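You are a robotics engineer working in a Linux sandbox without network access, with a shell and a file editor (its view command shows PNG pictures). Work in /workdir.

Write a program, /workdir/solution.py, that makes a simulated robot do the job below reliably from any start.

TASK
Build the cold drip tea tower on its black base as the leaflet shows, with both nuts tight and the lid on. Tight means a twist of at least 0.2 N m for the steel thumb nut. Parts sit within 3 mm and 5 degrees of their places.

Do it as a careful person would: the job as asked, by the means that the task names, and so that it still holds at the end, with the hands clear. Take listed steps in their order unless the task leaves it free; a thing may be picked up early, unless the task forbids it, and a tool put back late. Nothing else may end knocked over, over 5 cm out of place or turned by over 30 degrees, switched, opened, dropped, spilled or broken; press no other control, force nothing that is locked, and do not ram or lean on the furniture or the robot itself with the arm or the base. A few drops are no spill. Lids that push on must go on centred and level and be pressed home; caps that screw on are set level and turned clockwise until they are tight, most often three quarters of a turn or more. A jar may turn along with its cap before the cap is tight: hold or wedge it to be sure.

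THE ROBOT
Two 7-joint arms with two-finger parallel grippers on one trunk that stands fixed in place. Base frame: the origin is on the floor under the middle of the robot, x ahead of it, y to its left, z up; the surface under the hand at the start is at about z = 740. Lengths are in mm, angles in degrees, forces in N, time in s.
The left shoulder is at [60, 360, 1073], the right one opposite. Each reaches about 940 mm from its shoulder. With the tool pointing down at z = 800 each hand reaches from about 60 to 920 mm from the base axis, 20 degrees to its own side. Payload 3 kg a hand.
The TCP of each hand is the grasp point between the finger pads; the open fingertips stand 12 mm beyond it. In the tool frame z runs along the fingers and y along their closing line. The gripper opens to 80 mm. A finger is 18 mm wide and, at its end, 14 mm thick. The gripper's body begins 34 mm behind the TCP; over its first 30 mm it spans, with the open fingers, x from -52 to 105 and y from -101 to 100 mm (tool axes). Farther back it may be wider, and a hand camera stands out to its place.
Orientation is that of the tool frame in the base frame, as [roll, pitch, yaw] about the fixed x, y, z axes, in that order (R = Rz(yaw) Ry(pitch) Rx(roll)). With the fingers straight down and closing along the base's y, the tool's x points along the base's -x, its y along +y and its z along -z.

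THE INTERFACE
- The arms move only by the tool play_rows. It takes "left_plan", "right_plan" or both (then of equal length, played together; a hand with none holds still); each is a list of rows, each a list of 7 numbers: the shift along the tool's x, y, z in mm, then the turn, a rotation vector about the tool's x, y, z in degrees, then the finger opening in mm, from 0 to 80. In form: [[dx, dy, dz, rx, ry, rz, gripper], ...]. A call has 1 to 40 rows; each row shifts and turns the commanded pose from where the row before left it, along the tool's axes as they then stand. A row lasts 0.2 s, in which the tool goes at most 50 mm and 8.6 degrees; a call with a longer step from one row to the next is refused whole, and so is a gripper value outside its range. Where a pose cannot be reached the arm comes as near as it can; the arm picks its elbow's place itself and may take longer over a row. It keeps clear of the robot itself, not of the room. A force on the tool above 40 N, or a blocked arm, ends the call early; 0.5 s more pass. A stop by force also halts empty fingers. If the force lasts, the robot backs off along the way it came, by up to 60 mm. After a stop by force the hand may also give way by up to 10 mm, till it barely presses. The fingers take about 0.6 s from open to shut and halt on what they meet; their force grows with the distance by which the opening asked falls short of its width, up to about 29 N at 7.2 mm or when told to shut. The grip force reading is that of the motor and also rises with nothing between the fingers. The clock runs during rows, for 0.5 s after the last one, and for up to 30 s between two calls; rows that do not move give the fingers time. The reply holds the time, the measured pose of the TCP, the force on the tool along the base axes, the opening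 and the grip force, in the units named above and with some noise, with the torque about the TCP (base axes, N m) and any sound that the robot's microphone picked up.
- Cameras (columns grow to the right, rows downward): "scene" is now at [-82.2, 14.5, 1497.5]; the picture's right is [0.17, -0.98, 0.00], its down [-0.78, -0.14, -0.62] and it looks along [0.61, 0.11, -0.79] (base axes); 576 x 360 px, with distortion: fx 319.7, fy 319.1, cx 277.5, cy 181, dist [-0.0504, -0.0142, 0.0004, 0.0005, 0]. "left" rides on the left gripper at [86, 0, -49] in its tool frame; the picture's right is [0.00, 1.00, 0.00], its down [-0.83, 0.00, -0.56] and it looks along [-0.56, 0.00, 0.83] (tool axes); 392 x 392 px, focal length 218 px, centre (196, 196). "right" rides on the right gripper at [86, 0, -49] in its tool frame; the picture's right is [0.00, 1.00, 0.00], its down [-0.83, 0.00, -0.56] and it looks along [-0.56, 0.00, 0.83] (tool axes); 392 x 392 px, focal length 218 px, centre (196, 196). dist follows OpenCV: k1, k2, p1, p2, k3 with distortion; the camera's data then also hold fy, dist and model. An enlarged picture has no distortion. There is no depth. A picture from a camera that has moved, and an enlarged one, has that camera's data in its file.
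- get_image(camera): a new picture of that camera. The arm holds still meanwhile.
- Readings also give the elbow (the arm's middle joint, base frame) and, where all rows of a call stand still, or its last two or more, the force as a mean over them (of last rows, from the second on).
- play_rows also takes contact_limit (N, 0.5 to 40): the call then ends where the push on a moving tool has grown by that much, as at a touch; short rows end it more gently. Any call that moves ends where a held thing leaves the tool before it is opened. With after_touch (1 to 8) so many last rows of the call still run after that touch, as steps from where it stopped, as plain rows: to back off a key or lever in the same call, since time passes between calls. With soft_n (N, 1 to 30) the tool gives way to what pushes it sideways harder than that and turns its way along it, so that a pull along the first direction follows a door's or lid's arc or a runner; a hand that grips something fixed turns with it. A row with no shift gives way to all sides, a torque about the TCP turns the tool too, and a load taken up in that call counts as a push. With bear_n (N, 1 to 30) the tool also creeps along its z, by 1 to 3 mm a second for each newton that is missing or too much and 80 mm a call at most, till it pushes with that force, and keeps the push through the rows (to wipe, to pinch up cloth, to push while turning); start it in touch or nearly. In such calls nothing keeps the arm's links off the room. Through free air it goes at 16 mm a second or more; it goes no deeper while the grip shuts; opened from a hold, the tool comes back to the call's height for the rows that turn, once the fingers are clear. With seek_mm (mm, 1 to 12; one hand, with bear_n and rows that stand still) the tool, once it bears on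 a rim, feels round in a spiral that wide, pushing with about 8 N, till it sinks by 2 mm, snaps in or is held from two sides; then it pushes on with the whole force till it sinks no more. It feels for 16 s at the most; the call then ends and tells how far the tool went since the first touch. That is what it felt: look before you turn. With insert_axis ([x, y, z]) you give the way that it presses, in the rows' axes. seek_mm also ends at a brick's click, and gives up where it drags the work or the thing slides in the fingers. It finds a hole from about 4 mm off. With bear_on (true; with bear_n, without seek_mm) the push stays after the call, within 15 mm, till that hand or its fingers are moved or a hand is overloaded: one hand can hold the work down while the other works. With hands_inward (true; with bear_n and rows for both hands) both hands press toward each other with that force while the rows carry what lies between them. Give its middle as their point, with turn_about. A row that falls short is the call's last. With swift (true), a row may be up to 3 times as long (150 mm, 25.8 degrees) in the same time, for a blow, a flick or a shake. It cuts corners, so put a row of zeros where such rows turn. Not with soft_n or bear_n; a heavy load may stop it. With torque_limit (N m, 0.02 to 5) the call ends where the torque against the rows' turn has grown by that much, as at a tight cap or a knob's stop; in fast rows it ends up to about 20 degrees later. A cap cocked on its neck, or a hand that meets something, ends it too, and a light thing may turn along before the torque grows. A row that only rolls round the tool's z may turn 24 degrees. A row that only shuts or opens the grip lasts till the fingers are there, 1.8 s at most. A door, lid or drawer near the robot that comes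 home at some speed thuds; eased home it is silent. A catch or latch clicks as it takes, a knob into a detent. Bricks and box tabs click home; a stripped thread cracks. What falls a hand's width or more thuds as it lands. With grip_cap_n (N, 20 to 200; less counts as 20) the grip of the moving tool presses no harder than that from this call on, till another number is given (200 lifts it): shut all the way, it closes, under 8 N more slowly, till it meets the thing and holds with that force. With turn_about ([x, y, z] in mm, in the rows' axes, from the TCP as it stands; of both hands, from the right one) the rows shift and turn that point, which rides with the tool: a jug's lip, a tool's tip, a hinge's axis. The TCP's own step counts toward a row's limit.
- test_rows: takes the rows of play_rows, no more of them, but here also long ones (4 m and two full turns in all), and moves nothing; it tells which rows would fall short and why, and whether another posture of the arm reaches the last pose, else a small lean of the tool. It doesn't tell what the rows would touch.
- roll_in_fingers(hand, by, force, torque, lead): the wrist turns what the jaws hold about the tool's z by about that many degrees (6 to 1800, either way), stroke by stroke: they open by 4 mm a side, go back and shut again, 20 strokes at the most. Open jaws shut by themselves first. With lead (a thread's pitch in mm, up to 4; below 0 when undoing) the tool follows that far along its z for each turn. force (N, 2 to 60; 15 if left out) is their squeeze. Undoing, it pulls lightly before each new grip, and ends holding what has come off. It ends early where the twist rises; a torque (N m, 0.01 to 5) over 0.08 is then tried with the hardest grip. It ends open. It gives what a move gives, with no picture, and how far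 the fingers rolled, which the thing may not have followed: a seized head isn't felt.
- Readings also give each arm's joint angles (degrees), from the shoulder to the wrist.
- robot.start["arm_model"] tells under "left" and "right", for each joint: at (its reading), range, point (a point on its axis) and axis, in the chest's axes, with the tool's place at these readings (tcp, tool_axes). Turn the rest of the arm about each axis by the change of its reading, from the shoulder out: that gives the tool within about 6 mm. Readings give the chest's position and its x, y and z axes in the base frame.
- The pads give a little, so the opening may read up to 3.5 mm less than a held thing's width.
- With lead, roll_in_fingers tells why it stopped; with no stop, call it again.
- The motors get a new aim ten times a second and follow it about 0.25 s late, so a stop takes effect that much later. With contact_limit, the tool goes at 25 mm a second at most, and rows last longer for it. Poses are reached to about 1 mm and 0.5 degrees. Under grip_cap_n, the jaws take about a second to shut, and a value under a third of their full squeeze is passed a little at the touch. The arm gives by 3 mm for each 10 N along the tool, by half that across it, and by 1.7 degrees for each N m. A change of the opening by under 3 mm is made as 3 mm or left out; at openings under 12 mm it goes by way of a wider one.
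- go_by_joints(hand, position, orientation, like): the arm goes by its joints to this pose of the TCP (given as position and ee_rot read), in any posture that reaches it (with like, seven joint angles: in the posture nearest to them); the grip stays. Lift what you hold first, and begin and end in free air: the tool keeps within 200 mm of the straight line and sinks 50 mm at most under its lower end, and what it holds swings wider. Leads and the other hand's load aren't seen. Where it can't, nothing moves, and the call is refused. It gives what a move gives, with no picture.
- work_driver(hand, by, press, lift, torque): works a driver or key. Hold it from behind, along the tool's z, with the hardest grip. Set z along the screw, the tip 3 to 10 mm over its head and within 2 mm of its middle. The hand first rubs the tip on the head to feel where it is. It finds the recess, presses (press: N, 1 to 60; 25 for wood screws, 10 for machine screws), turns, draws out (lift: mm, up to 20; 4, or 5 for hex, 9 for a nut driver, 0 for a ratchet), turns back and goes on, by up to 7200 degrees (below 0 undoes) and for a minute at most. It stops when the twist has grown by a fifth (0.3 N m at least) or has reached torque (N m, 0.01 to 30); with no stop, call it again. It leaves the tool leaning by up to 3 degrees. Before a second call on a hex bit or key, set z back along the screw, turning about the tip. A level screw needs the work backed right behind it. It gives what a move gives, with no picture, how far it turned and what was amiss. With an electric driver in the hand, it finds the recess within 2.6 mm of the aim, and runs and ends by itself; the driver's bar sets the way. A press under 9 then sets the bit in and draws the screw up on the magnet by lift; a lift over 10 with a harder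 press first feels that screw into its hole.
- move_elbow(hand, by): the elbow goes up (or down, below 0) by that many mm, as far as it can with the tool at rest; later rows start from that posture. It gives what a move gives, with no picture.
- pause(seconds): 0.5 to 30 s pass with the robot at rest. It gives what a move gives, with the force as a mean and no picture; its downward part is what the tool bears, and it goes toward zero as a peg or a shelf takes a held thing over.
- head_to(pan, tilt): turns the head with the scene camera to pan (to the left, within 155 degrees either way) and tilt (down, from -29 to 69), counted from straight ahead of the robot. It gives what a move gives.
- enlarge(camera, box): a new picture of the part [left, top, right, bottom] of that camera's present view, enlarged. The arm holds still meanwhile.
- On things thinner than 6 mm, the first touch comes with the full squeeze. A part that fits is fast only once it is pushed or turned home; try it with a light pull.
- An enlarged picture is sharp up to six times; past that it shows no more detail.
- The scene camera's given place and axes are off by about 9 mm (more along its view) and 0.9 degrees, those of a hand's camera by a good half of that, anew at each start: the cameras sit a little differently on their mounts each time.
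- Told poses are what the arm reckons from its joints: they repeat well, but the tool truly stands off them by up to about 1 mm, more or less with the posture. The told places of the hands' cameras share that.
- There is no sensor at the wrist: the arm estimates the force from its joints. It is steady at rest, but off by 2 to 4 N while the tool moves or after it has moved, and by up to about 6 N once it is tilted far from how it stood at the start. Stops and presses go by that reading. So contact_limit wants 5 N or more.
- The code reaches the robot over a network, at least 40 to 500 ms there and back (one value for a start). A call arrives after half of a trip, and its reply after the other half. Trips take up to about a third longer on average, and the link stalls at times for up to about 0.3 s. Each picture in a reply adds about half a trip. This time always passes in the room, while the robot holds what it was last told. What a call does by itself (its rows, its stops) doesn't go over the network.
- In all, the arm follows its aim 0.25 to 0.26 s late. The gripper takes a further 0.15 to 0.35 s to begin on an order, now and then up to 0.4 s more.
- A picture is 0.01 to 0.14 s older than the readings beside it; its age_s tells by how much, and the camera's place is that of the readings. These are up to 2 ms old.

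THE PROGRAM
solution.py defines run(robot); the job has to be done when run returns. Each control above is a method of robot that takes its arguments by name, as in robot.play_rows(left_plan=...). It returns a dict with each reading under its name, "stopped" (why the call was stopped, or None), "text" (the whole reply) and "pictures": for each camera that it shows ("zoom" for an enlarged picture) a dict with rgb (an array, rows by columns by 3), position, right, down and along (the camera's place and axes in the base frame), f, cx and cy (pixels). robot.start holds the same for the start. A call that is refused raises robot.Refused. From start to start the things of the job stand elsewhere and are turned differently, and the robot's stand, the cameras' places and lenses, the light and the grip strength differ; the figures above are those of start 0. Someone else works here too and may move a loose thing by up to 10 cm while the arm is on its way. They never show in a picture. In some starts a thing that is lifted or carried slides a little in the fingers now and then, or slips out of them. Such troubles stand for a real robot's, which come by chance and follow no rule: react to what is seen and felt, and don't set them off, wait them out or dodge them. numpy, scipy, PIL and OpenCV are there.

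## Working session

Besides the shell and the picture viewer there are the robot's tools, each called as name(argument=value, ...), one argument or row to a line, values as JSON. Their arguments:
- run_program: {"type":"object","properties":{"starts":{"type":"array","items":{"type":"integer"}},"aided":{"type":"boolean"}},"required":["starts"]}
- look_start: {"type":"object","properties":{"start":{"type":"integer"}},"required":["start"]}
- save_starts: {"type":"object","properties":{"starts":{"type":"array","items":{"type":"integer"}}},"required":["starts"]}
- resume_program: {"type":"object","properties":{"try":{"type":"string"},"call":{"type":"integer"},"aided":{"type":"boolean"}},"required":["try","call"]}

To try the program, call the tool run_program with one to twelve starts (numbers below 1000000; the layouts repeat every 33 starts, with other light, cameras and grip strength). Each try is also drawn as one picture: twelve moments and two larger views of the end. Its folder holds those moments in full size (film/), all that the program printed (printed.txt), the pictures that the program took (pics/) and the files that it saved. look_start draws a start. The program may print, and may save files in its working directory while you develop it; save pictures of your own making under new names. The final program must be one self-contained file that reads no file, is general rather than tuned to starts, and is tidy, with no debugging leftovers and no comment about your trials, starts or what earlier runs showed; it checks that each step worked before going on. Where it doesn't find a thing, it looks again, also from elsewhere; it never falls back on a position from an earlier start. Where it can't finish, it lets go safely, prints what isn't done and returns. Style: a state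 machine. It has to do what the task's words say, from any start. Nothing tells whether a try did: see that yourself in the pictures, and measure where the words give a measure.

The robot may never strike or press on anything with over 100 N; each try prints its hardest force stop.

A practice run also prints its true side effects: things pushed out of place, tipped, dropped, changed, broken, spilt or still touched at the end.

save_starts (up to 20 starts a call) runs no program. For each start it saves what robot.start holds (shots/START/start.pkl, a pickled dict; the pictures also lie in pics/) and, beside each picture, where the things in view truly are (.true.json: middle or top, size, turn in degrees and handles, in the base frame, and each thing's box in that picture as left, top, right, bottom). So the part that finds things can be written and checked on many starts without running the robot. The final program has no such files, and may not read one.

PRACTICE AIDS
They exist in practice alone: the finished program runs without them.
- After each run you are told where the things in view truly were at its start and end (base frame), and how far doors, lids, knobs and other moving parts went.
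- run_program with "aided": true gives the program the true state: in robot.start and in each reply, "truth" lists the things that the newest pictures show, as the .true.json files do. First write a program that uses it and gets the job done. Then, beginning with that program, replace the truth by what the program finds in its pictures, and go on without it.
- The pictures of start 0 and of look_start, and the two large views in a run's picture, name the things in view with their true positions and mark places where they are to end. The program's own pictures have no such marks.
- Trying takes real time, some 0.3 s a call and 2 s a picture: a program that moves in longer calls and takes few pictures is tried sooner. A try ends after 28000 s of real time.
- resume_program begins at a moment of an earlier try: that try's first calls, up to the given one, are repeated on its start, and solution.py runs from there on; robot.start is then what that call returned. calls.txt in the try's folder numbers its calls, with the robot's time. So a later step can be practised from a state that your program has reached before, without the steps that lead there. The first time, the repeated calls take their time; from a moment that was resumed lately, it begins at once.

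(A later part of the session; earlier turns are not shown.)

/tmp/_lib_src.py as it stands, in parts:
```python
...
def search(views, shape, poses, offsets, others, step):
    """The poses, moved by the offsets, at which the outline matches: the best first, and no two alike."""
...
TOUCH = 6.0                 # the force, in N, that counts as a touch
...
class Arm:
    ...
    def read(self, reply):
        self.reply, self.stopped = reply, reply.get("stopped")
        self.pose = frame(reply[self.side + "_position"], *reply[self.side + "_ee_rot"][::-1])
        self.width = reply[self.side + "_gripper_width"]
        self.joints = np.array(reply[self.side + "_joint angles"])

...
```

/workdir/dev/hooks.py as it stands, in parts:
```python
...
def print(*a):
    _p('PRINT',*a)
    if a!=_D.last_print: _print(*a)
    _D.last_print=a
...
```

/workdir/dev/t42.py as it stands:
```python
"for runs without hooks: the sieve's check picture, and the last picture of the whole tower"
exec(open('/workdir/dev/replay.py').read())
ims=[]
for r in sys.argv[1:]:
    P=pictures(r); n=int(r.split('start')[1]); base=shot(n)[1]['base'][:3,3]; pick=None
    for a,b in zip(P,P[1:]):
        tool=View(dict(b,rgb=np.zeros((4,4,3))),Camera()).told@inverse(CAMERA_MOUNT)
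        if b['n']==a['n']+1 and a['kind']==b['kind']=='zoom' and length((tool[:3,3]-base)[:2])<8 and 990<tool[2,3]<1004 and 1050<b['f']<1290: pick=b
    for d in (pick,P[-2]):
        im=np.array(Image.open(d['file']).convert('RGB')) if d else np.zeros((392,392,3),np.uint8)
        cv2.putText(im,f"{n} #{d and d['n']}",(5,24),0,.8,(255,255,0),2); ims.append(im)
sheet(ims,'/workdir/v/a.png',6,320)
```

```bash
cd /workdir && grep -h -B6 -A1 FEEL_IN runs/039_start13[267]/log.txt | cut -c1-240
```

```text
[ 486.5 c301]   held pale shelf q 0.87 foot [ 0.62 -0.13 15.39] moved [ 0.03 -0.01 -0.01] turn [-0.03 -0.03 -0.01] 
[ 488.6 c303]   steer err [ 0.16  0.2  -0.41] [0.22 0.16 0.19]
[ 488.6 c303] STATE insert pale shelf cpu 44 pics 77
[ 495.3 c304]     rows33 r [459.6, 182.5, 960.0] [-179.8, -0.3, -172.4] F [1.2, -1.1, 0.7] M [0.2, 0.13, 0.35] w 57.3 j [52, 28, 2, 96, -1, 57, 46] stopped in row 31 (right hand): TOUCH 
[ 495.3 c304]   lower TOUCH foot 204.6 (entry 224.0 seat 196.0) off [0.18 0.26] lean 0.4 yaw -0.1
[ 501.6 c305]     rows2 r [458.7, 180.8, 950.9] [179.5, 2.1, -172.4] F [1.6, 2.5, -0.4] M [0.37, 0.11, 0.17] w 57.3 j [53, 27, 1, 99, -2, 52, 48] stopped in row 2 (right hand): it sank and bears again, or is held from two sides ['the right 
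[ 501.6 c305]   FEEL_IN foot 195.5 (entry 224.0 seat 196.0) off [-0.3  -1.11] lean 2.2 yaw -0.1 stopped in row 2 (right hand): it sank and bears again, or is held from two sides; the commanded pose is now the measured one
[ 501.6 c305] STATE settle pale shelf cpu 44 pics 77
--
[ 802.8 c375]   adjust base True [457.81 153.85 740.  ] yaw 154.07 lean 0.00 moved [ 0.2  -0.28 -0.  ] 
[ 804.4 c376]   steer err [-0.25  0.02 -0.49] [ 0.16 -0.16  0.24]
[ 804.4 c376] STATE insert second nut cpu 47 pics 89
[ 806.7 c377]     rows27 l [400.3, 182.0, 979.4] [-179.9, 0.1, 124.2] F [-2.0, 0.6, -0.8] M [-0.15, -0.07, 0.08] w 25.3 j [29, -21, -2, 156, -1, 45, -28] stopped in row 8 (left hand): TOUCH 
[ 806.7 c377]   lower TOUCH foot 223.9 (entry 224.0 seat 210.0) off [-0.01 -0.09] lean 0.2 yaw -30.2
[ 809.8 c378]     rows2 l [399.6, 182.3, 973.7] [179.8, 0.2, 124.2] F [-1.6, -0.3, 1.7] M [-0.11, -0.15, -0.06] w 25.3 j [29, -20, -2, 156, -1, 44, -28] stopped in row 2 (left hand): it sank and bears again, or is held from two sides ['the 
[ 809.8 c378]   FEEL_IN foot 218.2 (entry 224.0 seat 210.0) off [ 0.68 -0.11] lean 0.2 yaw -30.2 stopped in row 2 (left hand): it sank and bears again, or is held from two sides; the commanded pose is now the measured one
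[ 809.8 c378] STATE tighten second nut cpu 47 pics 89
--
[ 604.4 c324]   held pale shelf q 0.98 foot [ 0.05 -0.14 14.19] moved [ 0.   -0.    0.01] turn [-0.11 -0.    0.05] 
[ 606.3 c325]   steer err [-0.25  0.04 -0.61] [-0.    0.14 -0.17]
[ 606.3 c325] STATE insert pale shelf cpu 52 pics 83
[ 612.5 c326]     rows33 l [527.7, 99.9, 963.3] [-179.9, 0.0, 83.0] F [-2.5, -0.4, 0.2] M [0.12, -0.36, 0.21] w 57.4 j [30, 6, -1, 128, 0, 46, -68] stopped in row 27 (left hand): TOUCH 
[ 612.5 c326]   lower TOUCH foot 209.1 (entry 224.0 seat 196.0) off [0.01 0.05] lean 0.2 yaw 0.1
[ 617.0 c327]     rows2 l [527.8, 100.6, 949.8] [-179.9, -1.0, 82.9] F [-2.6, -1.1, 1.0] M [0.11, -0.35, 0.15] w 57.4 j [30, 7, -1, 128, -1, 45, -67] stopped in row 2 (left hand): it sank and bears again, or is held from two sides ['the lef
[ 617.0 c327]   FEEL_IN foot 195.6 (entry 224.0 seat 196.0) off [0.96 0.04] lean 0.8 yaw -0.0 stopped in row 2 (left hand): it sank and bears again, or is held from two sides; the commanded pose is now the measured one
[ 617.0 c327] STATE settle pale shelf cpu 52 pics 83
--
[ 670.0 c360]   adjust base True [526.27 100.08 740.  ] yaw 82.72 lean 0.00 moved [ 0.04 -0.17  0.  ] 
[ 675.7 c364]   steer err [-0.69 -0.31  0.16] [ 0.31 -0.2   0.02]
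[ 675.7 c364] STATE insert first nut cpu 54 pics 91
[ 678.9 c365]     rows26 r [518.6, 36.5, 979.0] [179.9, -0.2, -122.6] F [1.3, -0.8, -0.6] M [0.18, 0.2, 0.01] w 25.1 j [42, 16, -2, 112, 1, 53, -17] stopped in row 12 (right hand): TOUCH 
[ 678.9 c365]   lower TOUCH foot 223.1 (entry 224.0 seat 210.0) off [-0.25 -0.32] lean 0.4 yaw -30.0
[ 684.1 c366]     rows2 r [518.0, 36.3, 973.7] [179.9, 0.0, -122.7] F [1.6, -0.2, 0.4] M [0.13, 0.19, -0.08] w 25.1 j [42, 16, -2, 113, 1, 52, -17] stopped in row 2 (right hand): it sank and bears again, or is held from two sides ['the righ
[ 684.1 c366]   FEEL_IN foot 217.8 (entry 224.0 seat 210.0) off [-0.47  0.22] lean 0.2 yaw -30.1 stopped in row 2 (right hand): it sank and bears again, or is held from two sides; the commanded pose is now the measured one
[ 684.1 c366] STATE tighten first nut cpu 54 pics 91
--
[ 898.9 c394]   adjust base True [526.57  99.64 740.  ] yaw 82.46 lean 0.00 moved [-0.08 -0.08  0.  ] 
[ 900.7 c395]   steer err [-0.23 -0.18 -0.33] [-0.05  0.22 -0.16]
[ 900.7 c395] STATE insert second nut cpu 56 pics 99
[ 904.0 c396]     rows27 r [534.9, 163.5, 980.2] [-179.7, 0.4, -123.5] F [1.4, -1.8, -1.4] M [0.26, 0.12, -0.1] w 24.3 j [47, 33, 1, 86, -1, 61, -8] stopped in row 13 (right hand): TOUCH 
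[ 904.0 c396]   lower TOUCH foot 223.3 (entry 224.0 seat 210.0) off [0.04 0.28] lean 0.2 yaw -29.8
[ 909.3 c397]     rows2 r [535.2, 163.7, 974.6] [-179.8, 0.6, -127.1] F [0.3, -4.0, -0.8] M [0.29, 0.05, -0.18] w 23.6 j [47, 33, 1, 86, -1, 60, -5] stopped in row 2 (right hand): it sank and bears again, or is held from two sides ['the rig
[ 909.3 c397]   FEEL_IN foot 217.7 (entry 224.0 seat 210.0) off [0.36 0.03] lean 0.4 yaw -33.4 stopped in row 2 (right hand): it sank and bears again, or is held from two sides; the commanded pose is now the measured one
[ 909.3 c397] STATE tighten second nut cpu 56 pics 99
```

```bash
cd /workdir && cat > dev/t70.py <<'EOF'
"shelf insertions in logged runs"
import glob,re
n=0
for f in sorted(glob.glob('/workdir/runs/0[23]*/log.txt')):
    L=open(f).read().split('\n'); ev={}
    for i,l in enumerate(L):
        m=re.search(r'STATE (\w+) (.*) cpu',l)
        if m: st,part=m.groups(); continue
        if 'STATE' in l or i==0: continue
        try: st
        except NameError: continue
        if st=='insert' and 'shelf' in part:
            m=re.search(r'(lower TOUCH|lower free|FEEL_IN) foot ([\d.]+).*lean ([\d.]+)',l)
            if m: ev.setdefault(part,[]).append({'lower TOUCH':'T','lower free':'ok','FEEL_IN':'F'}[m.group(1)]+m.group(2)+('/'+m.group(3) if m.group(1)=='FEEL_IN' else ''))
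    for p,e in ev.items():
        n+=p=='pale shelf'
        if not e[0].startswith('ok'): print(f.split('/')[-2],p,' '.join(e))
print(n)
EOF
python3 dev/t70.py; export OMP_NUM_THREADS=1; python3 dev/t42.py $(cd runs; ls -d 039_start* | grep -v 138)
```

```text
020_start48 dark shelf T106.9 F106.5/1.2 ok106.3
020_start50 pale shelf T209.4 F195.8/0.7
020_start58 dark shelf T109.1 F107.6/0.5 T133.2 F101.5/0.4
021_start60 pale shelf T209.0 F195.2/1.1
021_start63 pale shelf T209.8 F195.6/0.5
021_start64 pale shelf T203.8 F195.7/4.4
021_start66 pale shelf T205.5 F195.5/1.5
021_start69 pale shelf T223.5 T209.7 F204.5/1.7 T216.7 F195.0/3.7
021_start70 pale shelf T222.2 T204.4 F195.3/2.3
026_start72 dark shelf T109.6 F103.3/0.9
035_start113 pale shelf T218.8 F195.8/3.9
035_start114 pale shelf T206.1 F195.4/2.1
035_start116 pale shelf T210.0 F196.2/0.3
035_start117 dark shelf T194.6 ok105.3
036_start118 pale shelf T203.4 F195.2/1.6
037_start124 pale shelf T220.3 F215.9/2.5
038_start124 pale shelf T223.6 T223.7 T223.6 T220.5 F216.5/1.0 ok197.8
039_start130 pale shelf T209.9 F204.4/1.1 T209.7 F203.7/5.4 T222.5 T205.4 F195.1/3.0
039_start132 pale shelf T204.6 F195.5/2.2
039_start137 pale shelf T209.1 F195.6/0.8
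55
```

View /workdir/v/a.png

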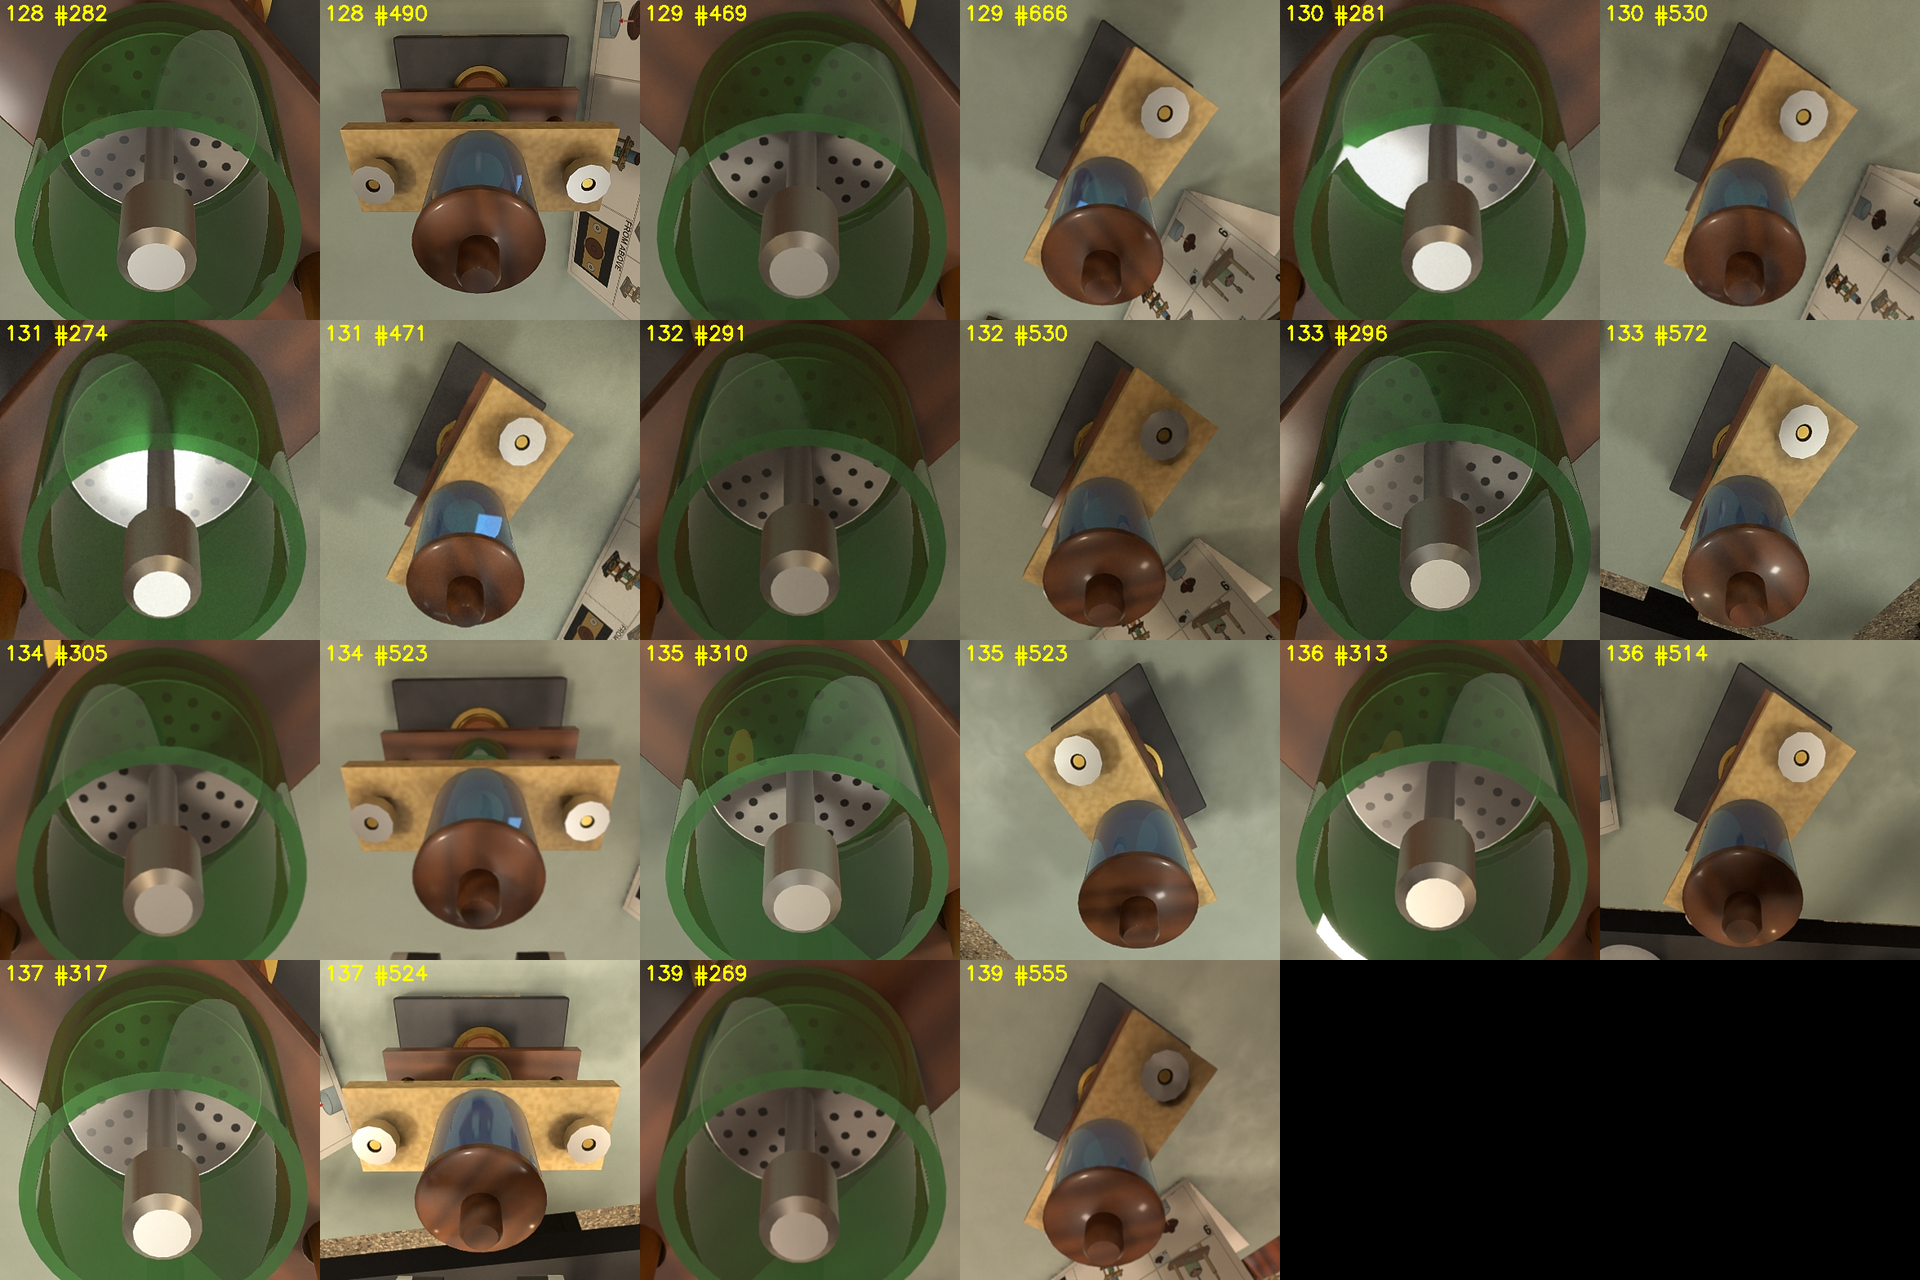

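run_program(
  starts=[140,141,142,143,144,145,146,147,148,149,150,151],
  aided=false,
)

```text
start 140: the program ran to its end; ended at 1227 s after 479 calls; force stops 0; side effects: none; picture: runs/040_start140/film.png
truly, at the start (base frame, mm): tea tower base middle [522.0, 168.0, 852.0], turned -175.0 degrees; amber tea flask middle [764.0, 254.0, 773.0], turned 162.0 degrees; green leaf glass middle [725.0, -63.0, 778.0], turned 22.0 degrees; blue water glass middle [286.0, 133.0, 786.0], turned -10.0 degrees; dark lower shelf middle [413.0, -33.0, 747.0], turned -42.0 degrees; pale upper shelf middle [818.0, 59.0, 747.0], turned 0.0 degrees; leaf sieve middle [280.0, 298.0, 769.0], turned 56.0 degrees; wooden tower lid middle [405.0, 338.0, 756.0], turned -105.0 degrees; steel thumb nut middle [666.0, 254.0, 748.0], turned -82.0 degrees; steel thumb nut middle [579.0, 10.0, 748.0], turned 169.0 degrees; tea tower leaflet middle [691.0, 434.0, 873.0], turned -6.0 degrees
truly, at the end (base frame, mm): tea tower base middle [522.0, 167.0, 852.0], turned -175.0 degrees; amber tea flask middle [522.0, 167.0, 797.0], turned 161.0 degrees; green leaf glass middle [523.0, 167.0, 874.0], turned 69.0 degrees; blue water glass middle [523.0, 167.0, 974.0], turned -5.0 degrees; dark lower shelf middle [522.0, 167.0, 851.0], turned 5.0 degrees; pale upper shelf middle [522.0, 167.0, 943.0], turned -175.0 degrees; wooden tower lid middle [523.0, 167.0, 1028.0], turned 110.0 degrees; steel thumb nut middle [586.0, 172.0, 958.0], turned -40.0 degrees; steel thumb nut middle [459.0, 162.0, 958.0], turned -80.0 degrees
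The tower is built.
calls 479 pics 117 t 1227 cpu 63

start 141: the program ran to its end; ended at 981 s after 421 calls; force stops 0; side effects: none; picture: runs/040_start141/film.png
truly, at the start (base frame, mm): tea tower base middle [437.0, -5.0, 852.0], turned 176.0 degrees; amber tea flask middle [825.0, 58.0, 773.0], turned 151.0 degrees; green leaf glass middle [522.0, 126.0, 778.0], turned 62.0 degrees; blue water glass middle [308.0, 133.0, 786.0], turned -161.0 degrees; dark lower shelf middle [630.0, -104.0, 747.0], turned 83.0 degrees; pale upper shelf middle [753.0, -108.0, 747.0], turned -84.0 degrees; leaf sieve middle [474.0, -161.0, 769.0], turned -104.0 degrees; wooden tower lid middle [265.0, 1.0, 756.0], turned -137.0 degrees; steel thumb nut middle [359.0, -213.0, 748.0], turned 51.0 degrees; steel thumb nut middle [318.0, -131.0, 748.0], turned -19.0 degrees; tea tower leaflet middle [669.0, 312.0, 873.0], turned -1.0 degrees
truly, at the end (base frame, mm): tea tower base middle [437.0, -5.0, 852.0], turned 177.0 degrees; green leaf glass middle [437.0, -5.0, 874.0], turned 160.0 degrees; blue water glass middle [438.0, -5.0, 974.0], turned 130.0 degrees; dark lower shelf middle [437.0, -5.0, 851.0], turned -3.0 degrees; pale upper shelf middle [437.0, -5.0, 943.0], turned 176.0 degrees; leaf sieve middle [437.0, -5.0, 892.0], turned -107.0 degrees; wooden tower lid middle [437.0, -5.0, 1028.0], turned -111.0 degrees; steel thumb nut middle [373.0, -1.0, 958.0], turned -91.0 degrees; steel thumb nut middle [501.0, -8.0, 958.0], turned 0.0 degrees
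The tower is built.
calls 421 pics 105 t 981 cpu 59

start 142: the program ran to its end; ended at 1199 s after 454 calls; force stops 0; side effects: none; picture: runs/040_start142/film.png
truly, at the start (base frame, mm): tea tower base middle [476.0, 140.0, 852.0], turned -133.0 degrees; amber tea flask middle [836.0, 108.0, 773.0], turned 158.0 degrees; green leaf glass middle [817.0, 277.0, 778.0], turned 28.0 degrees; blue water glass middle [522.0, -91.0, 786.0], turned -152.0 degrees; dark lower shelf middle [642.0, 85.0, 747.0], turned 97.0 degrees; pale upper shelf middle [740.0, 98.0, 747.0], turned 86.0 degrees; leaf sieve middle [435.0, 387.0, 769.0], turned 127.0 degrees; wooden tower lid middle [299.0, 137.0, 756.0], turned 15.0 degrees; steel thumb nut middle [389.0, -59.0, 748.0], turned 14.0 degrees; steel thumb nut middle [663.0, 215.0, 748.0], turned 36.0 degrees; tea tower leaflet middle [727.0, 436.0, 873.0], turned -2.0 degrees
truly, at the end (base frame, mm): tea tower base middle [476.0, 140.0, 852.0], turned -133.0 degrees; amber tea flask middle [477.0, 140.0, 797.0], turned -4.0 degrees; green leaf glass middle [476.0, 139.0, 874.0], turned 154.0 degrees; blue water glass middle [476.0, 140.0, 974.0], turned -104.0 degrees; dark lower shelf middle [476.0, 139.0, 851.0], turned 47.0 degrees; pale upper shelf middle [476.0, 139.0, 943.0], turned 47.0 degrees; wooden tower lid middle [476.0, 139.0, 1028.0], turned 152.0 degrees; steel thumb nut middle [432.0, 93.0, 958.0], turned 166.0 degrees; steel thumb nut middle [519.0, 187.0, 958.0], turned 81.0 degrees
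The tower is built.
calls 454 pics 111 t 1199 cpu 58

start 143: the program ran to its end; ended at 1135 s after 451 calls; force stops 0; side effects: none; picture: runs/040_start143/film.png
truly, at the start (base frame, mm): tea tower base middle [496.0, 153.0, 852.0], turned -58.0 degrees; amber tea flask middle [680.0, -149.0, 773.0], turned -26.0 degrees; green leaf glass middle [853.0, 93.0, 778.0], turned -17.0 degrees; blue water glass middle [275.0, 202.0, 786.0], turned -106.0 degrees; dark lower shelf middle [500.0, -153.0, 747.0], turned 107.0 degrees; pale upper shelf middle [700.0, 57.0, 747.0], turned 59.0 degrees; leaf sieve middle [422.0, -4.0, 769.0], turned -136.0 degrees; wooden tower lid middle [297.0, -27.0, 756.0], turned -84.0 degrees; steel thumb nut middle [743.0, -66.0, 748.0], turned -90.0 degrees; steel thumb nut middle [684.0, 190.0, 748.0], turned 111.0 degrees; tea tower leaflet middle [623.0, 377.0, 873.0], turned 1.0 degrees
truly, at the end (base frame, mm): tea tower base middle [496.0, 153.0, 852.0], turned -58.0 degrees; amber tea flask middle [496.0, 154.0, 797.0], turned -42.0 degrees; green leaf glass middle [495.0, 154.0, 874.0], turned 81.0 degrees; blue water glass middle [495.0, 153.0, 974.0], turned -164.0 degrees; dark lower shelf middle [495.0, 154.0, 851.0], turned 122.0 degrees; pale upper shelf middle [496.0, 153.0, 943.0], turned 121.0 degrees; wooden tower lid middle [495.0, 153.0, 1028.0], turned -28.0 degrees; steel thumb nut middle [462.0, 208.0, 958.0], turned -25.0 degrees; steel thumb nut middle [530.0, 99.0, 958.0], turned -119.0 degrees
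The tower is built.
calls 451 pics 109 t 1135 cpu 55

start 144: the program ran to its end; ended at 1913 s after 764 calls; force stops 0; side effects: none; picture: runs/040_start144/film.png
truly, at the start (base frame, mm): tea tower base middle [562.0, 14.0, 852.0], turned 125.0 degrees; amber tea flask middle [800.0, -165.0, 773.0], turned -91.0 degrees; green leaf glass middle [815.0, -73.0, 778.0], turned 85.0 degrees; blue water glass middle [411.0, 175.0, 786.0], turned 75.0 degrees; dark lower shelf middle [713.0, 2.0, 747.0], turned 89.0 degrees; pale upper shelf middle [794.0, 143.0, 747.0], turned 9.0 degrees; leaf sieve middle [648.0, 169.0, 769.0], turned -129.0 degrees; wooden tower lid middle [698.0, -173.0, 756.0], turned 160.0 degrees; steel thumb nut middle [601.0, -169.0, 748.0], turned -61.0 degrees; steel thumb nut middle [430.0, -3.0, 748.0], turned 103.0 degrees; tea tower leaflet middle [745.0, 326.0, 873.0], turned -2.0 degrees
truly, at the end (base frame, mm): tea tower base middle [562.0, 14.0, 852.0], turned 126.0 degrees; amber tea flask middle [563.0, 14.0, 797.0], turned 33.0 degrees; green leaf glass middle [562.0, 14.0, 874.0], turned -168.0 degrees; blue water glass middle [561.0, 14.0, 974.0], turned -161.0 degrees; dark lower shelf middle [562.0, 14.0, 851.0], turned -54.0 degrees; pale upper shelf middle [562.0, 14.0, 943.0], turned 125.0 degrees; wooden tower lid middle [561.0, 15.0, 1028.0], turned 143.0 degrees; steel thumb nut middle [524.0, 66.0, 958.0], turned 62.0 degrees; steel thumb nut middle [600.0, -37.0, 958.0], turned -145.0 degrees
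carry, pale shelf: the part has left the fingers
draw_out, pale shelf: the part does not go in
The tower is built.
calls 764 pics 191 t 1913 cpu 126

start 145: the program ran to its end; ended at 1388 s after 530 calls; force stops 0; side effects: none; picture: runs/040_start145/film.png
truly, at the start (base frame, mm): tea tower base middle [480.0, -19.0, 852.0], turned -16.0 degrees; amber tea flask middle [857.0, 88.0, 773.0], turned -132.0 degrees; green leaf glass middle [894.0, -103.0, 778.0], turned 104.0 degrees; blue water glass middle [520.0, 115.0, 786.0], turned -15.0 degrees; dark lower shelf middle [643.0, -2.0, 747.0], turned 92.0 degrees; pale upper shelf middle [766.0, -182.0, 747.0], turned 86.0 degrees; leaf sieve middle [398.0, 191.0, 769.0], turned -112.0 degrees; wooden tower lid middle [438.0, -164.0, 756.0], turned -23.0 degrees; steel thumb nut middle [291.0, -66.0, 748.0], turned 76.0 degrees; steel thumb nut middle [624.0, -194.0, 748.0], turned -151.0 degrees; tea tower leaflet middle [656.0, 287.0, 873.0], turned 0.0 degrees
truly, at the end (base frame, mm): tea tower base middle [480.0, -19.0, 852.0], turned -16.0 degrees; amber tea flask middle [480.0, -18.0, 797.0], turned 110.0 degrees; green leaf glass middle [481.0, -18.0, 874.0], turned 117.0 degrees; blue water glass middle [480.0, -19.0, 974.0], turned -97.0 degrees; dark lower shelf middle [480.0, -18.0, 851.0], turned 164.0 degrees; pale upper shelf middle [480.0, -19.0, 943.0], turned 163.0 degrees; leaf sieve middle [481.0, -18.0, 892.0], turned 3.0 degrees; wooden tower lid middle [480.0, -19.0, 1028.0], turned -52.0 degrees; steel thumb nut middle [541.0, -36.0, 958.0], turned 109.0 degrees; steel thumb nut middle [418.0, -1.0, 958.0], turned 59.0 degrees
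lift, dark shelf: the part has left the fingers
The tower is built.
calls 527 pics 131 t 1388 cpu 114

start 146: the program ran to its end; ended at 1387 s after 514 calls; force stops 0; side effects: none; picture: runs/040_start146/film.png
truly, at the start (base frame, mm): tea tower base middle [471.0, 47.0, 852.0], turned -15.0 degrees; amber tea flask middle [824.0, -122.0, 773.0], turned -158.0 degrees; green leaf glass middle [865.0, 44.0, 778.0], turned 46.0 degrees; blue water glass middle [637.0, 227.0, 786.0], turned 35.0 degrees; dark lower shelf middle [662.0, 82.0, 747.0], turned 90.0 degrees; pale upper shelf middle [742.0, 82.0, 747.0], turned -91.0 degrees; leaf sieve middle [294.0, 7.0, 769.0], turned -129.0 degrees; wooden tower lid middle [295.0, 289.0, 756.0], turned 96.0 degrees; steel thumb nut middle [651.0, -59.0, 748.0], turned -141.0 degrees; steel thumb nut middle [448.0, 165.0, 748.0], turned -11.0 degrees; tea tower leaflet middle [647.0, 398.0, 873.0], turned -2.0 degrees
truly, at the end (base frame, mm): tea tower base middle [471.0, 47.0, 852.0], turned -14.0 degrees; amber tea flask middle [472.0, 47.0, 797.0], turned 26.0 degrees; green leaf glass middle [470.0, 47.0, 874.0], turned 19.0 degrees; blue water glass middle [471.0, 47.0, 974.0], turned 165.0 degrees; dark lower shelf middle [471.0, 47.0, 851.0], turned -14.0 degrees; pale upper shelf middle [471.0, 47.0, 943.0], turned 165.0 degrees; wooden tower lid middle [471.0, 48.0, 1028.0], turned 33.0 degrees; steel thumb nut middle [409.0, 63.0, 958.0], turned -167.0 degrees; steel thumb nut middle [533.0, 31.0, 958.0], turned -61.0 degrees
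The tower is built.
calls 514 pics 119 t 1386 cpu 67

start 147: the program ran to its end; ended at 1371 s after 491 calls; force stops 0; side effects: none; picture: runs/040_start147/film.png
truly, at the start (base frame, mm): tea tower base middle [481.0, -99.0, 852.0], turned 2.0 degrees; amber tea flask middle [754.0, -192.0, 773.0], turned 160.0 degrees; green leaf glass middle [822.0, -84.0, 778.0], turned 87.0 degrees; blue water glass middle [350.0, -261.0, 786.0], turned 169.0 degrees; dark lower shelf middle [658.0, -95.0, 747.0], turned 82.0 degrees; pale upper shelf middle [721.0, -337.0, 747.0], turned -174.0 degrees; leaf sieve middle [500.0, 29.0, 769.0], turned 133.0 degrees; wooden tower lid middle [327.0, -43.0, 756.0], turned -48.0 degrees; steel thumb nut middle [517.0, -197.0, 748.0], turned 43.0 degrees; steel thumb nut middle [506.0, -320.0, 748.0], turned 87.0 degrees; tea tower leaflet middle [672.0, 185.0, 873.0], turned -3.0 degrees
truly, at the end (base frame, mm): tea tower base middle [482.0, -98.0, 852.0], turned 2.0 degrees; amber tea flask middle [482.0, -98.0, 797.0], turned -172.0 degrees; green leaf glass middle [482.0, -98.0, 874.0], turned -102.0 degrees; blue water glass middle [482.0, -99.0, 974.0], turned 160.0 degrees; dark lower shelf middle [483.0, -99.0, 851.0], turned -178.0 degrees; pale upper shelf middle [482.0, -99.0, 943.0], turned 2.0 degrees; wooden tower lid middle [482.0, -98.0, 1028.0], turned -87.0 degrees; steel thumb nut middle [546.0, -96.0, 958.0], turned -140.0 degrees; steel thumb nut middle [418.0, -101.0, 958.0], turned -83.0 degrees
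The tower is built.
calls 491 pics 123 t 1371 cpu 69

start 148: the program ran to its end; ended at 1346 s after 496 calls; force stops 0; side effects: none; picture: runs/040_start148/film.png
truly, at the start (base frame, mm): tea tower base middle [508.0, 85.0, 852.0], turned 1.0 degrees; amber tea flask middle [749.0, 19.0, 773.0], turned -79.0 degrees; green leaf glass middle [820.0, 141.0, 778.0], turned -180.0 degrees; blue water glass middle [348.0, 149.0, 786.0], turned 132.0 degrees; dark lower shelf middle [496.0, -132.0, 747.0], turned -94.0 degrees; pale upper shelf middle [812.0, -154.0, 747.0], turned -164.0 degrees; leaf sieve middle [450.0, 186.0, 769.0], turned 95.0 degrees; wooden tower lid middle [235.0, 12.0, 756.0], turned 151.0 degrees; steel thumb nut middle [617.0, -187.0, 748.0], turned 18.0 degrees; steel thumb nut middle [402.0, 253.0, 748.0], turned -69.0 degrees; tea tower leaflet middle [725.0, 383.0, 873.0], turned -9.0 degrees
truly, at the end (base frame, mm): tea tower base middle [508.0, 85.0, 852.0], turned 1.0 degrees; amber tea flask middle [508.0, 85.0, 797.0], turned -177.0 degrees; green leaf glass middle [508.0, 83.0, 874.0], turned 139.0 degrees; blue water glass middle [508.0, 84.0, 974.0], turned 127.0 degrees; dark lower shelf middle [508.0, 84.0, 851.0], turned 1.0 degrees; pale upper shelf middle [508.0, 85.0, 943.0], turned 0.0 degrees; leaf sieve middle [507.0, 84.0, 892.0], turned 29.0 degrees; wooden tower lid middle [509.0, 84.0, 1028.0], turned 55.0 degrees; steel thumb nut middle [572.0, 85.0, 958.0], turned 39.0 degrees; steel thumb nut middle [444.0, 84.0, 958.0], turned 27.0 degrees
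carry, pale shelf: the part has left the fingers
lift, pale shelf: the part has left the fingers
The tower is built.
calls 496 pics 139 t 1346 cpu 100

start 149: the program ran to its end; ended at 1059 s after 436 calls; force stops 0; side effects: none; picture: runs/040_start149/film.png
truly, at the start (base frame, mm): tea tower base middle [450.0, 7.0, 852.0], turned -165.0 degrees; amber tea flask middle [889.0, -251.0, 773.0], turned 49.0 degrees; green leaf glass middle [798.0, -62.0, 778.0], turned -34.0 degrees; blue water glass middle [378.0, -162.0, 786.0], turned -177.0 degrees; dark lower shelf middle [799.0, 77.0, 747.0], turned -171.0 degrees; pale upper shelf middle [717.0, -187.0, 747.0], turned 172.0 degrees; leaf sieve middle [291.0, -11.0, 769.0], turned -60.0 degrees; wooden tower lid middle [287.0, -169.0, 756.0], turned 95.0 degrees; steel thumb nut middle [306.0, 200.0, 748.0], turned 164.0 degrees; steel thumb nut middle [449.0, -117.0, 748.0], turned 178.0 degrees; tea tower leaflet middle [599.0, 310.0, 873.0], turned 0.0 degrees
truly, at the end (base frame, mm): tea tower base middle [450.0, 7.0, 852.0], turned -165.0 degrees; amber tea flask middle [449.0, 7.0, 797.0], turned 106.0 degrees; green leaf glass middle [449.0, 7.0, 874.0], turned 125.0 degrees; blue water glass middle [451.0, 6.0, 974.0], turned 66.0 degrees; dark lower shelf middle [450.0, 7.0, 851.0], turned 15.0 degrees; pale upper shelf middle [450.0, 6.0, 943.0], turned 15.0 degrees; wooden tower lid middle [451.0, 7.0, 1028.0], turned -40.0 degrees; steel thumb nut middle [388.0, -10.0, 958.0], turned -50.0 degrees; steel thumb nut middle [511.0, 24.0, 958.0], turned -95.0 degrees
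The tower is built.
calls 436 pics 101 t 1059 cpu 53

start 150: the program ran to its end; ended at 1022 s after 414 calls; force stops 0; side effects: none; picture: runs/040_start150/film.png
truly, at the start (base frame, mm): tea tower base middle [560.0, 63.0, 852.0], turned -4.0 degrees; amber tea flask middle [721.0, -143.0, 773.0], turned 46.0 degrees; green leaf glass middle [756.0, 90.0, 778.0], turned 21.0 degrees; blue water glass middle [393.0, -106.0, 786.0], turned -17.0 degrees; dark lower shelf middle [539.0, -148.0, 747.0], turned -161.0 degrees; pale upper shelf middle [854.0, -19.0, 747.0], turned -163.0 degrees; leaf sieve middle [750.0, 194.0, 769.0], turned -168.0 degrees; wooden tower lid middle [613.0, 224.0, 756.0], turned 112.0 degrees; steel thumb nut middle [386.0, 213.0, 748.0], turned -135.0 degrees; steel thumb nut middle [425.0, 133.0, 748.0], turned -101.0 degrees; tea tower leaflet middle [803.0, 389.0, 873.0], turned -4.0 degrees
truly, at the end (base frame, mm): tea tower base middle [560.0, 63.0, 852.0], turned -4.0 degrees; amber tea flask middle [559.0, 62.0, 797.0], turned 179.0 degrees; green leaf glass middle [560.0, 63.0, 874.0], turned 173.0 degrees; blue water glass middle [561.0, 62.0, 974.0], turned -21.0 degrees; dark lower shelf middle [559.0, 62.0, 851.0], turned 176.0 degrees; pale upper shelf middle [560.0, 63.0, 943.0], turned 176.0 degrees; wooden tower lid middle [561.0, 62.0, 1028.0], turned 48.0 degrees; steel thumb nut middle [496.0, 67.0, 958.0], turned 149.0 degrees; steel thumb nut middle [623.0, 58.0, 958.0], turned 76.0 degrees
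The tower is built.
calls 414 pics 101 t 1022 cpu 50

start 151: the program ran to its end; ended at 993 s after 431 calls; force stops 0; side effects: none; picture: runs/040_start151/film.png
truly, at the start (base frame, mm): tea tower base middle [484.0, -45.0, 852.0], turned 0.0 degrees; amber tea flask middle [506.0, 82.0, 773.0], turned 166.0 degrees; green leaf glass middle [782.0, 40.0, 778.0], turned -14.0 degrees; blue water glass middle [469.0, -203.0, 786.0], turned 151.0 degrees; dark lower shelf middle [632.0, -190.0, 747.0], turned -83.0 degrees; pale upper shelf middle [816.0, -178.0, 747.0], turned 112.0 degrees; leaf sieve middle [316.0, 172.0, 769.0], turned -42.0 degrees; wooden tower lid middle [315.0, 8.0, 756.0], turned -4.0 degrees; steel thumb nut middle [540.0, -224.0, 748.0], turned -87.0 degrees; steel thumb nut middle [327.0, -88.0, 748.0], turned 85.0 degrees; tea tower leaflet middle [679.0, 297.0, 873.0], turned 1.0 degrees
truly, at the end (base frame, mm): tea tower base middle [483.0, -45.0, 852.0], turned -1.0 degrees; amber tea flask middle [482.0, -45.0, 797.0], turned -128.0 degrees; blue water glass middle [484.0, -46.0, 974.0], turned -71.0 degrees; dark lower shelf middle [483.0, -46.0, 851.0], turned -1.0 degrees; pale upper shelf middle [483.0, -46.0, 943.0], turned -1.0 degrees; wooden tower lid middle [484.0, -46.0, 1028.0], turned -99.0 degrees; steel thumb nut middle [419.0, -45.0, 958.0], turned -142.0 degrees; steel thumb nut middle [547.0, -46.0, 958.0], turned 64.0 degrees
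The tower is built.
calls 431 pics 105 t 993 cpu 51
```

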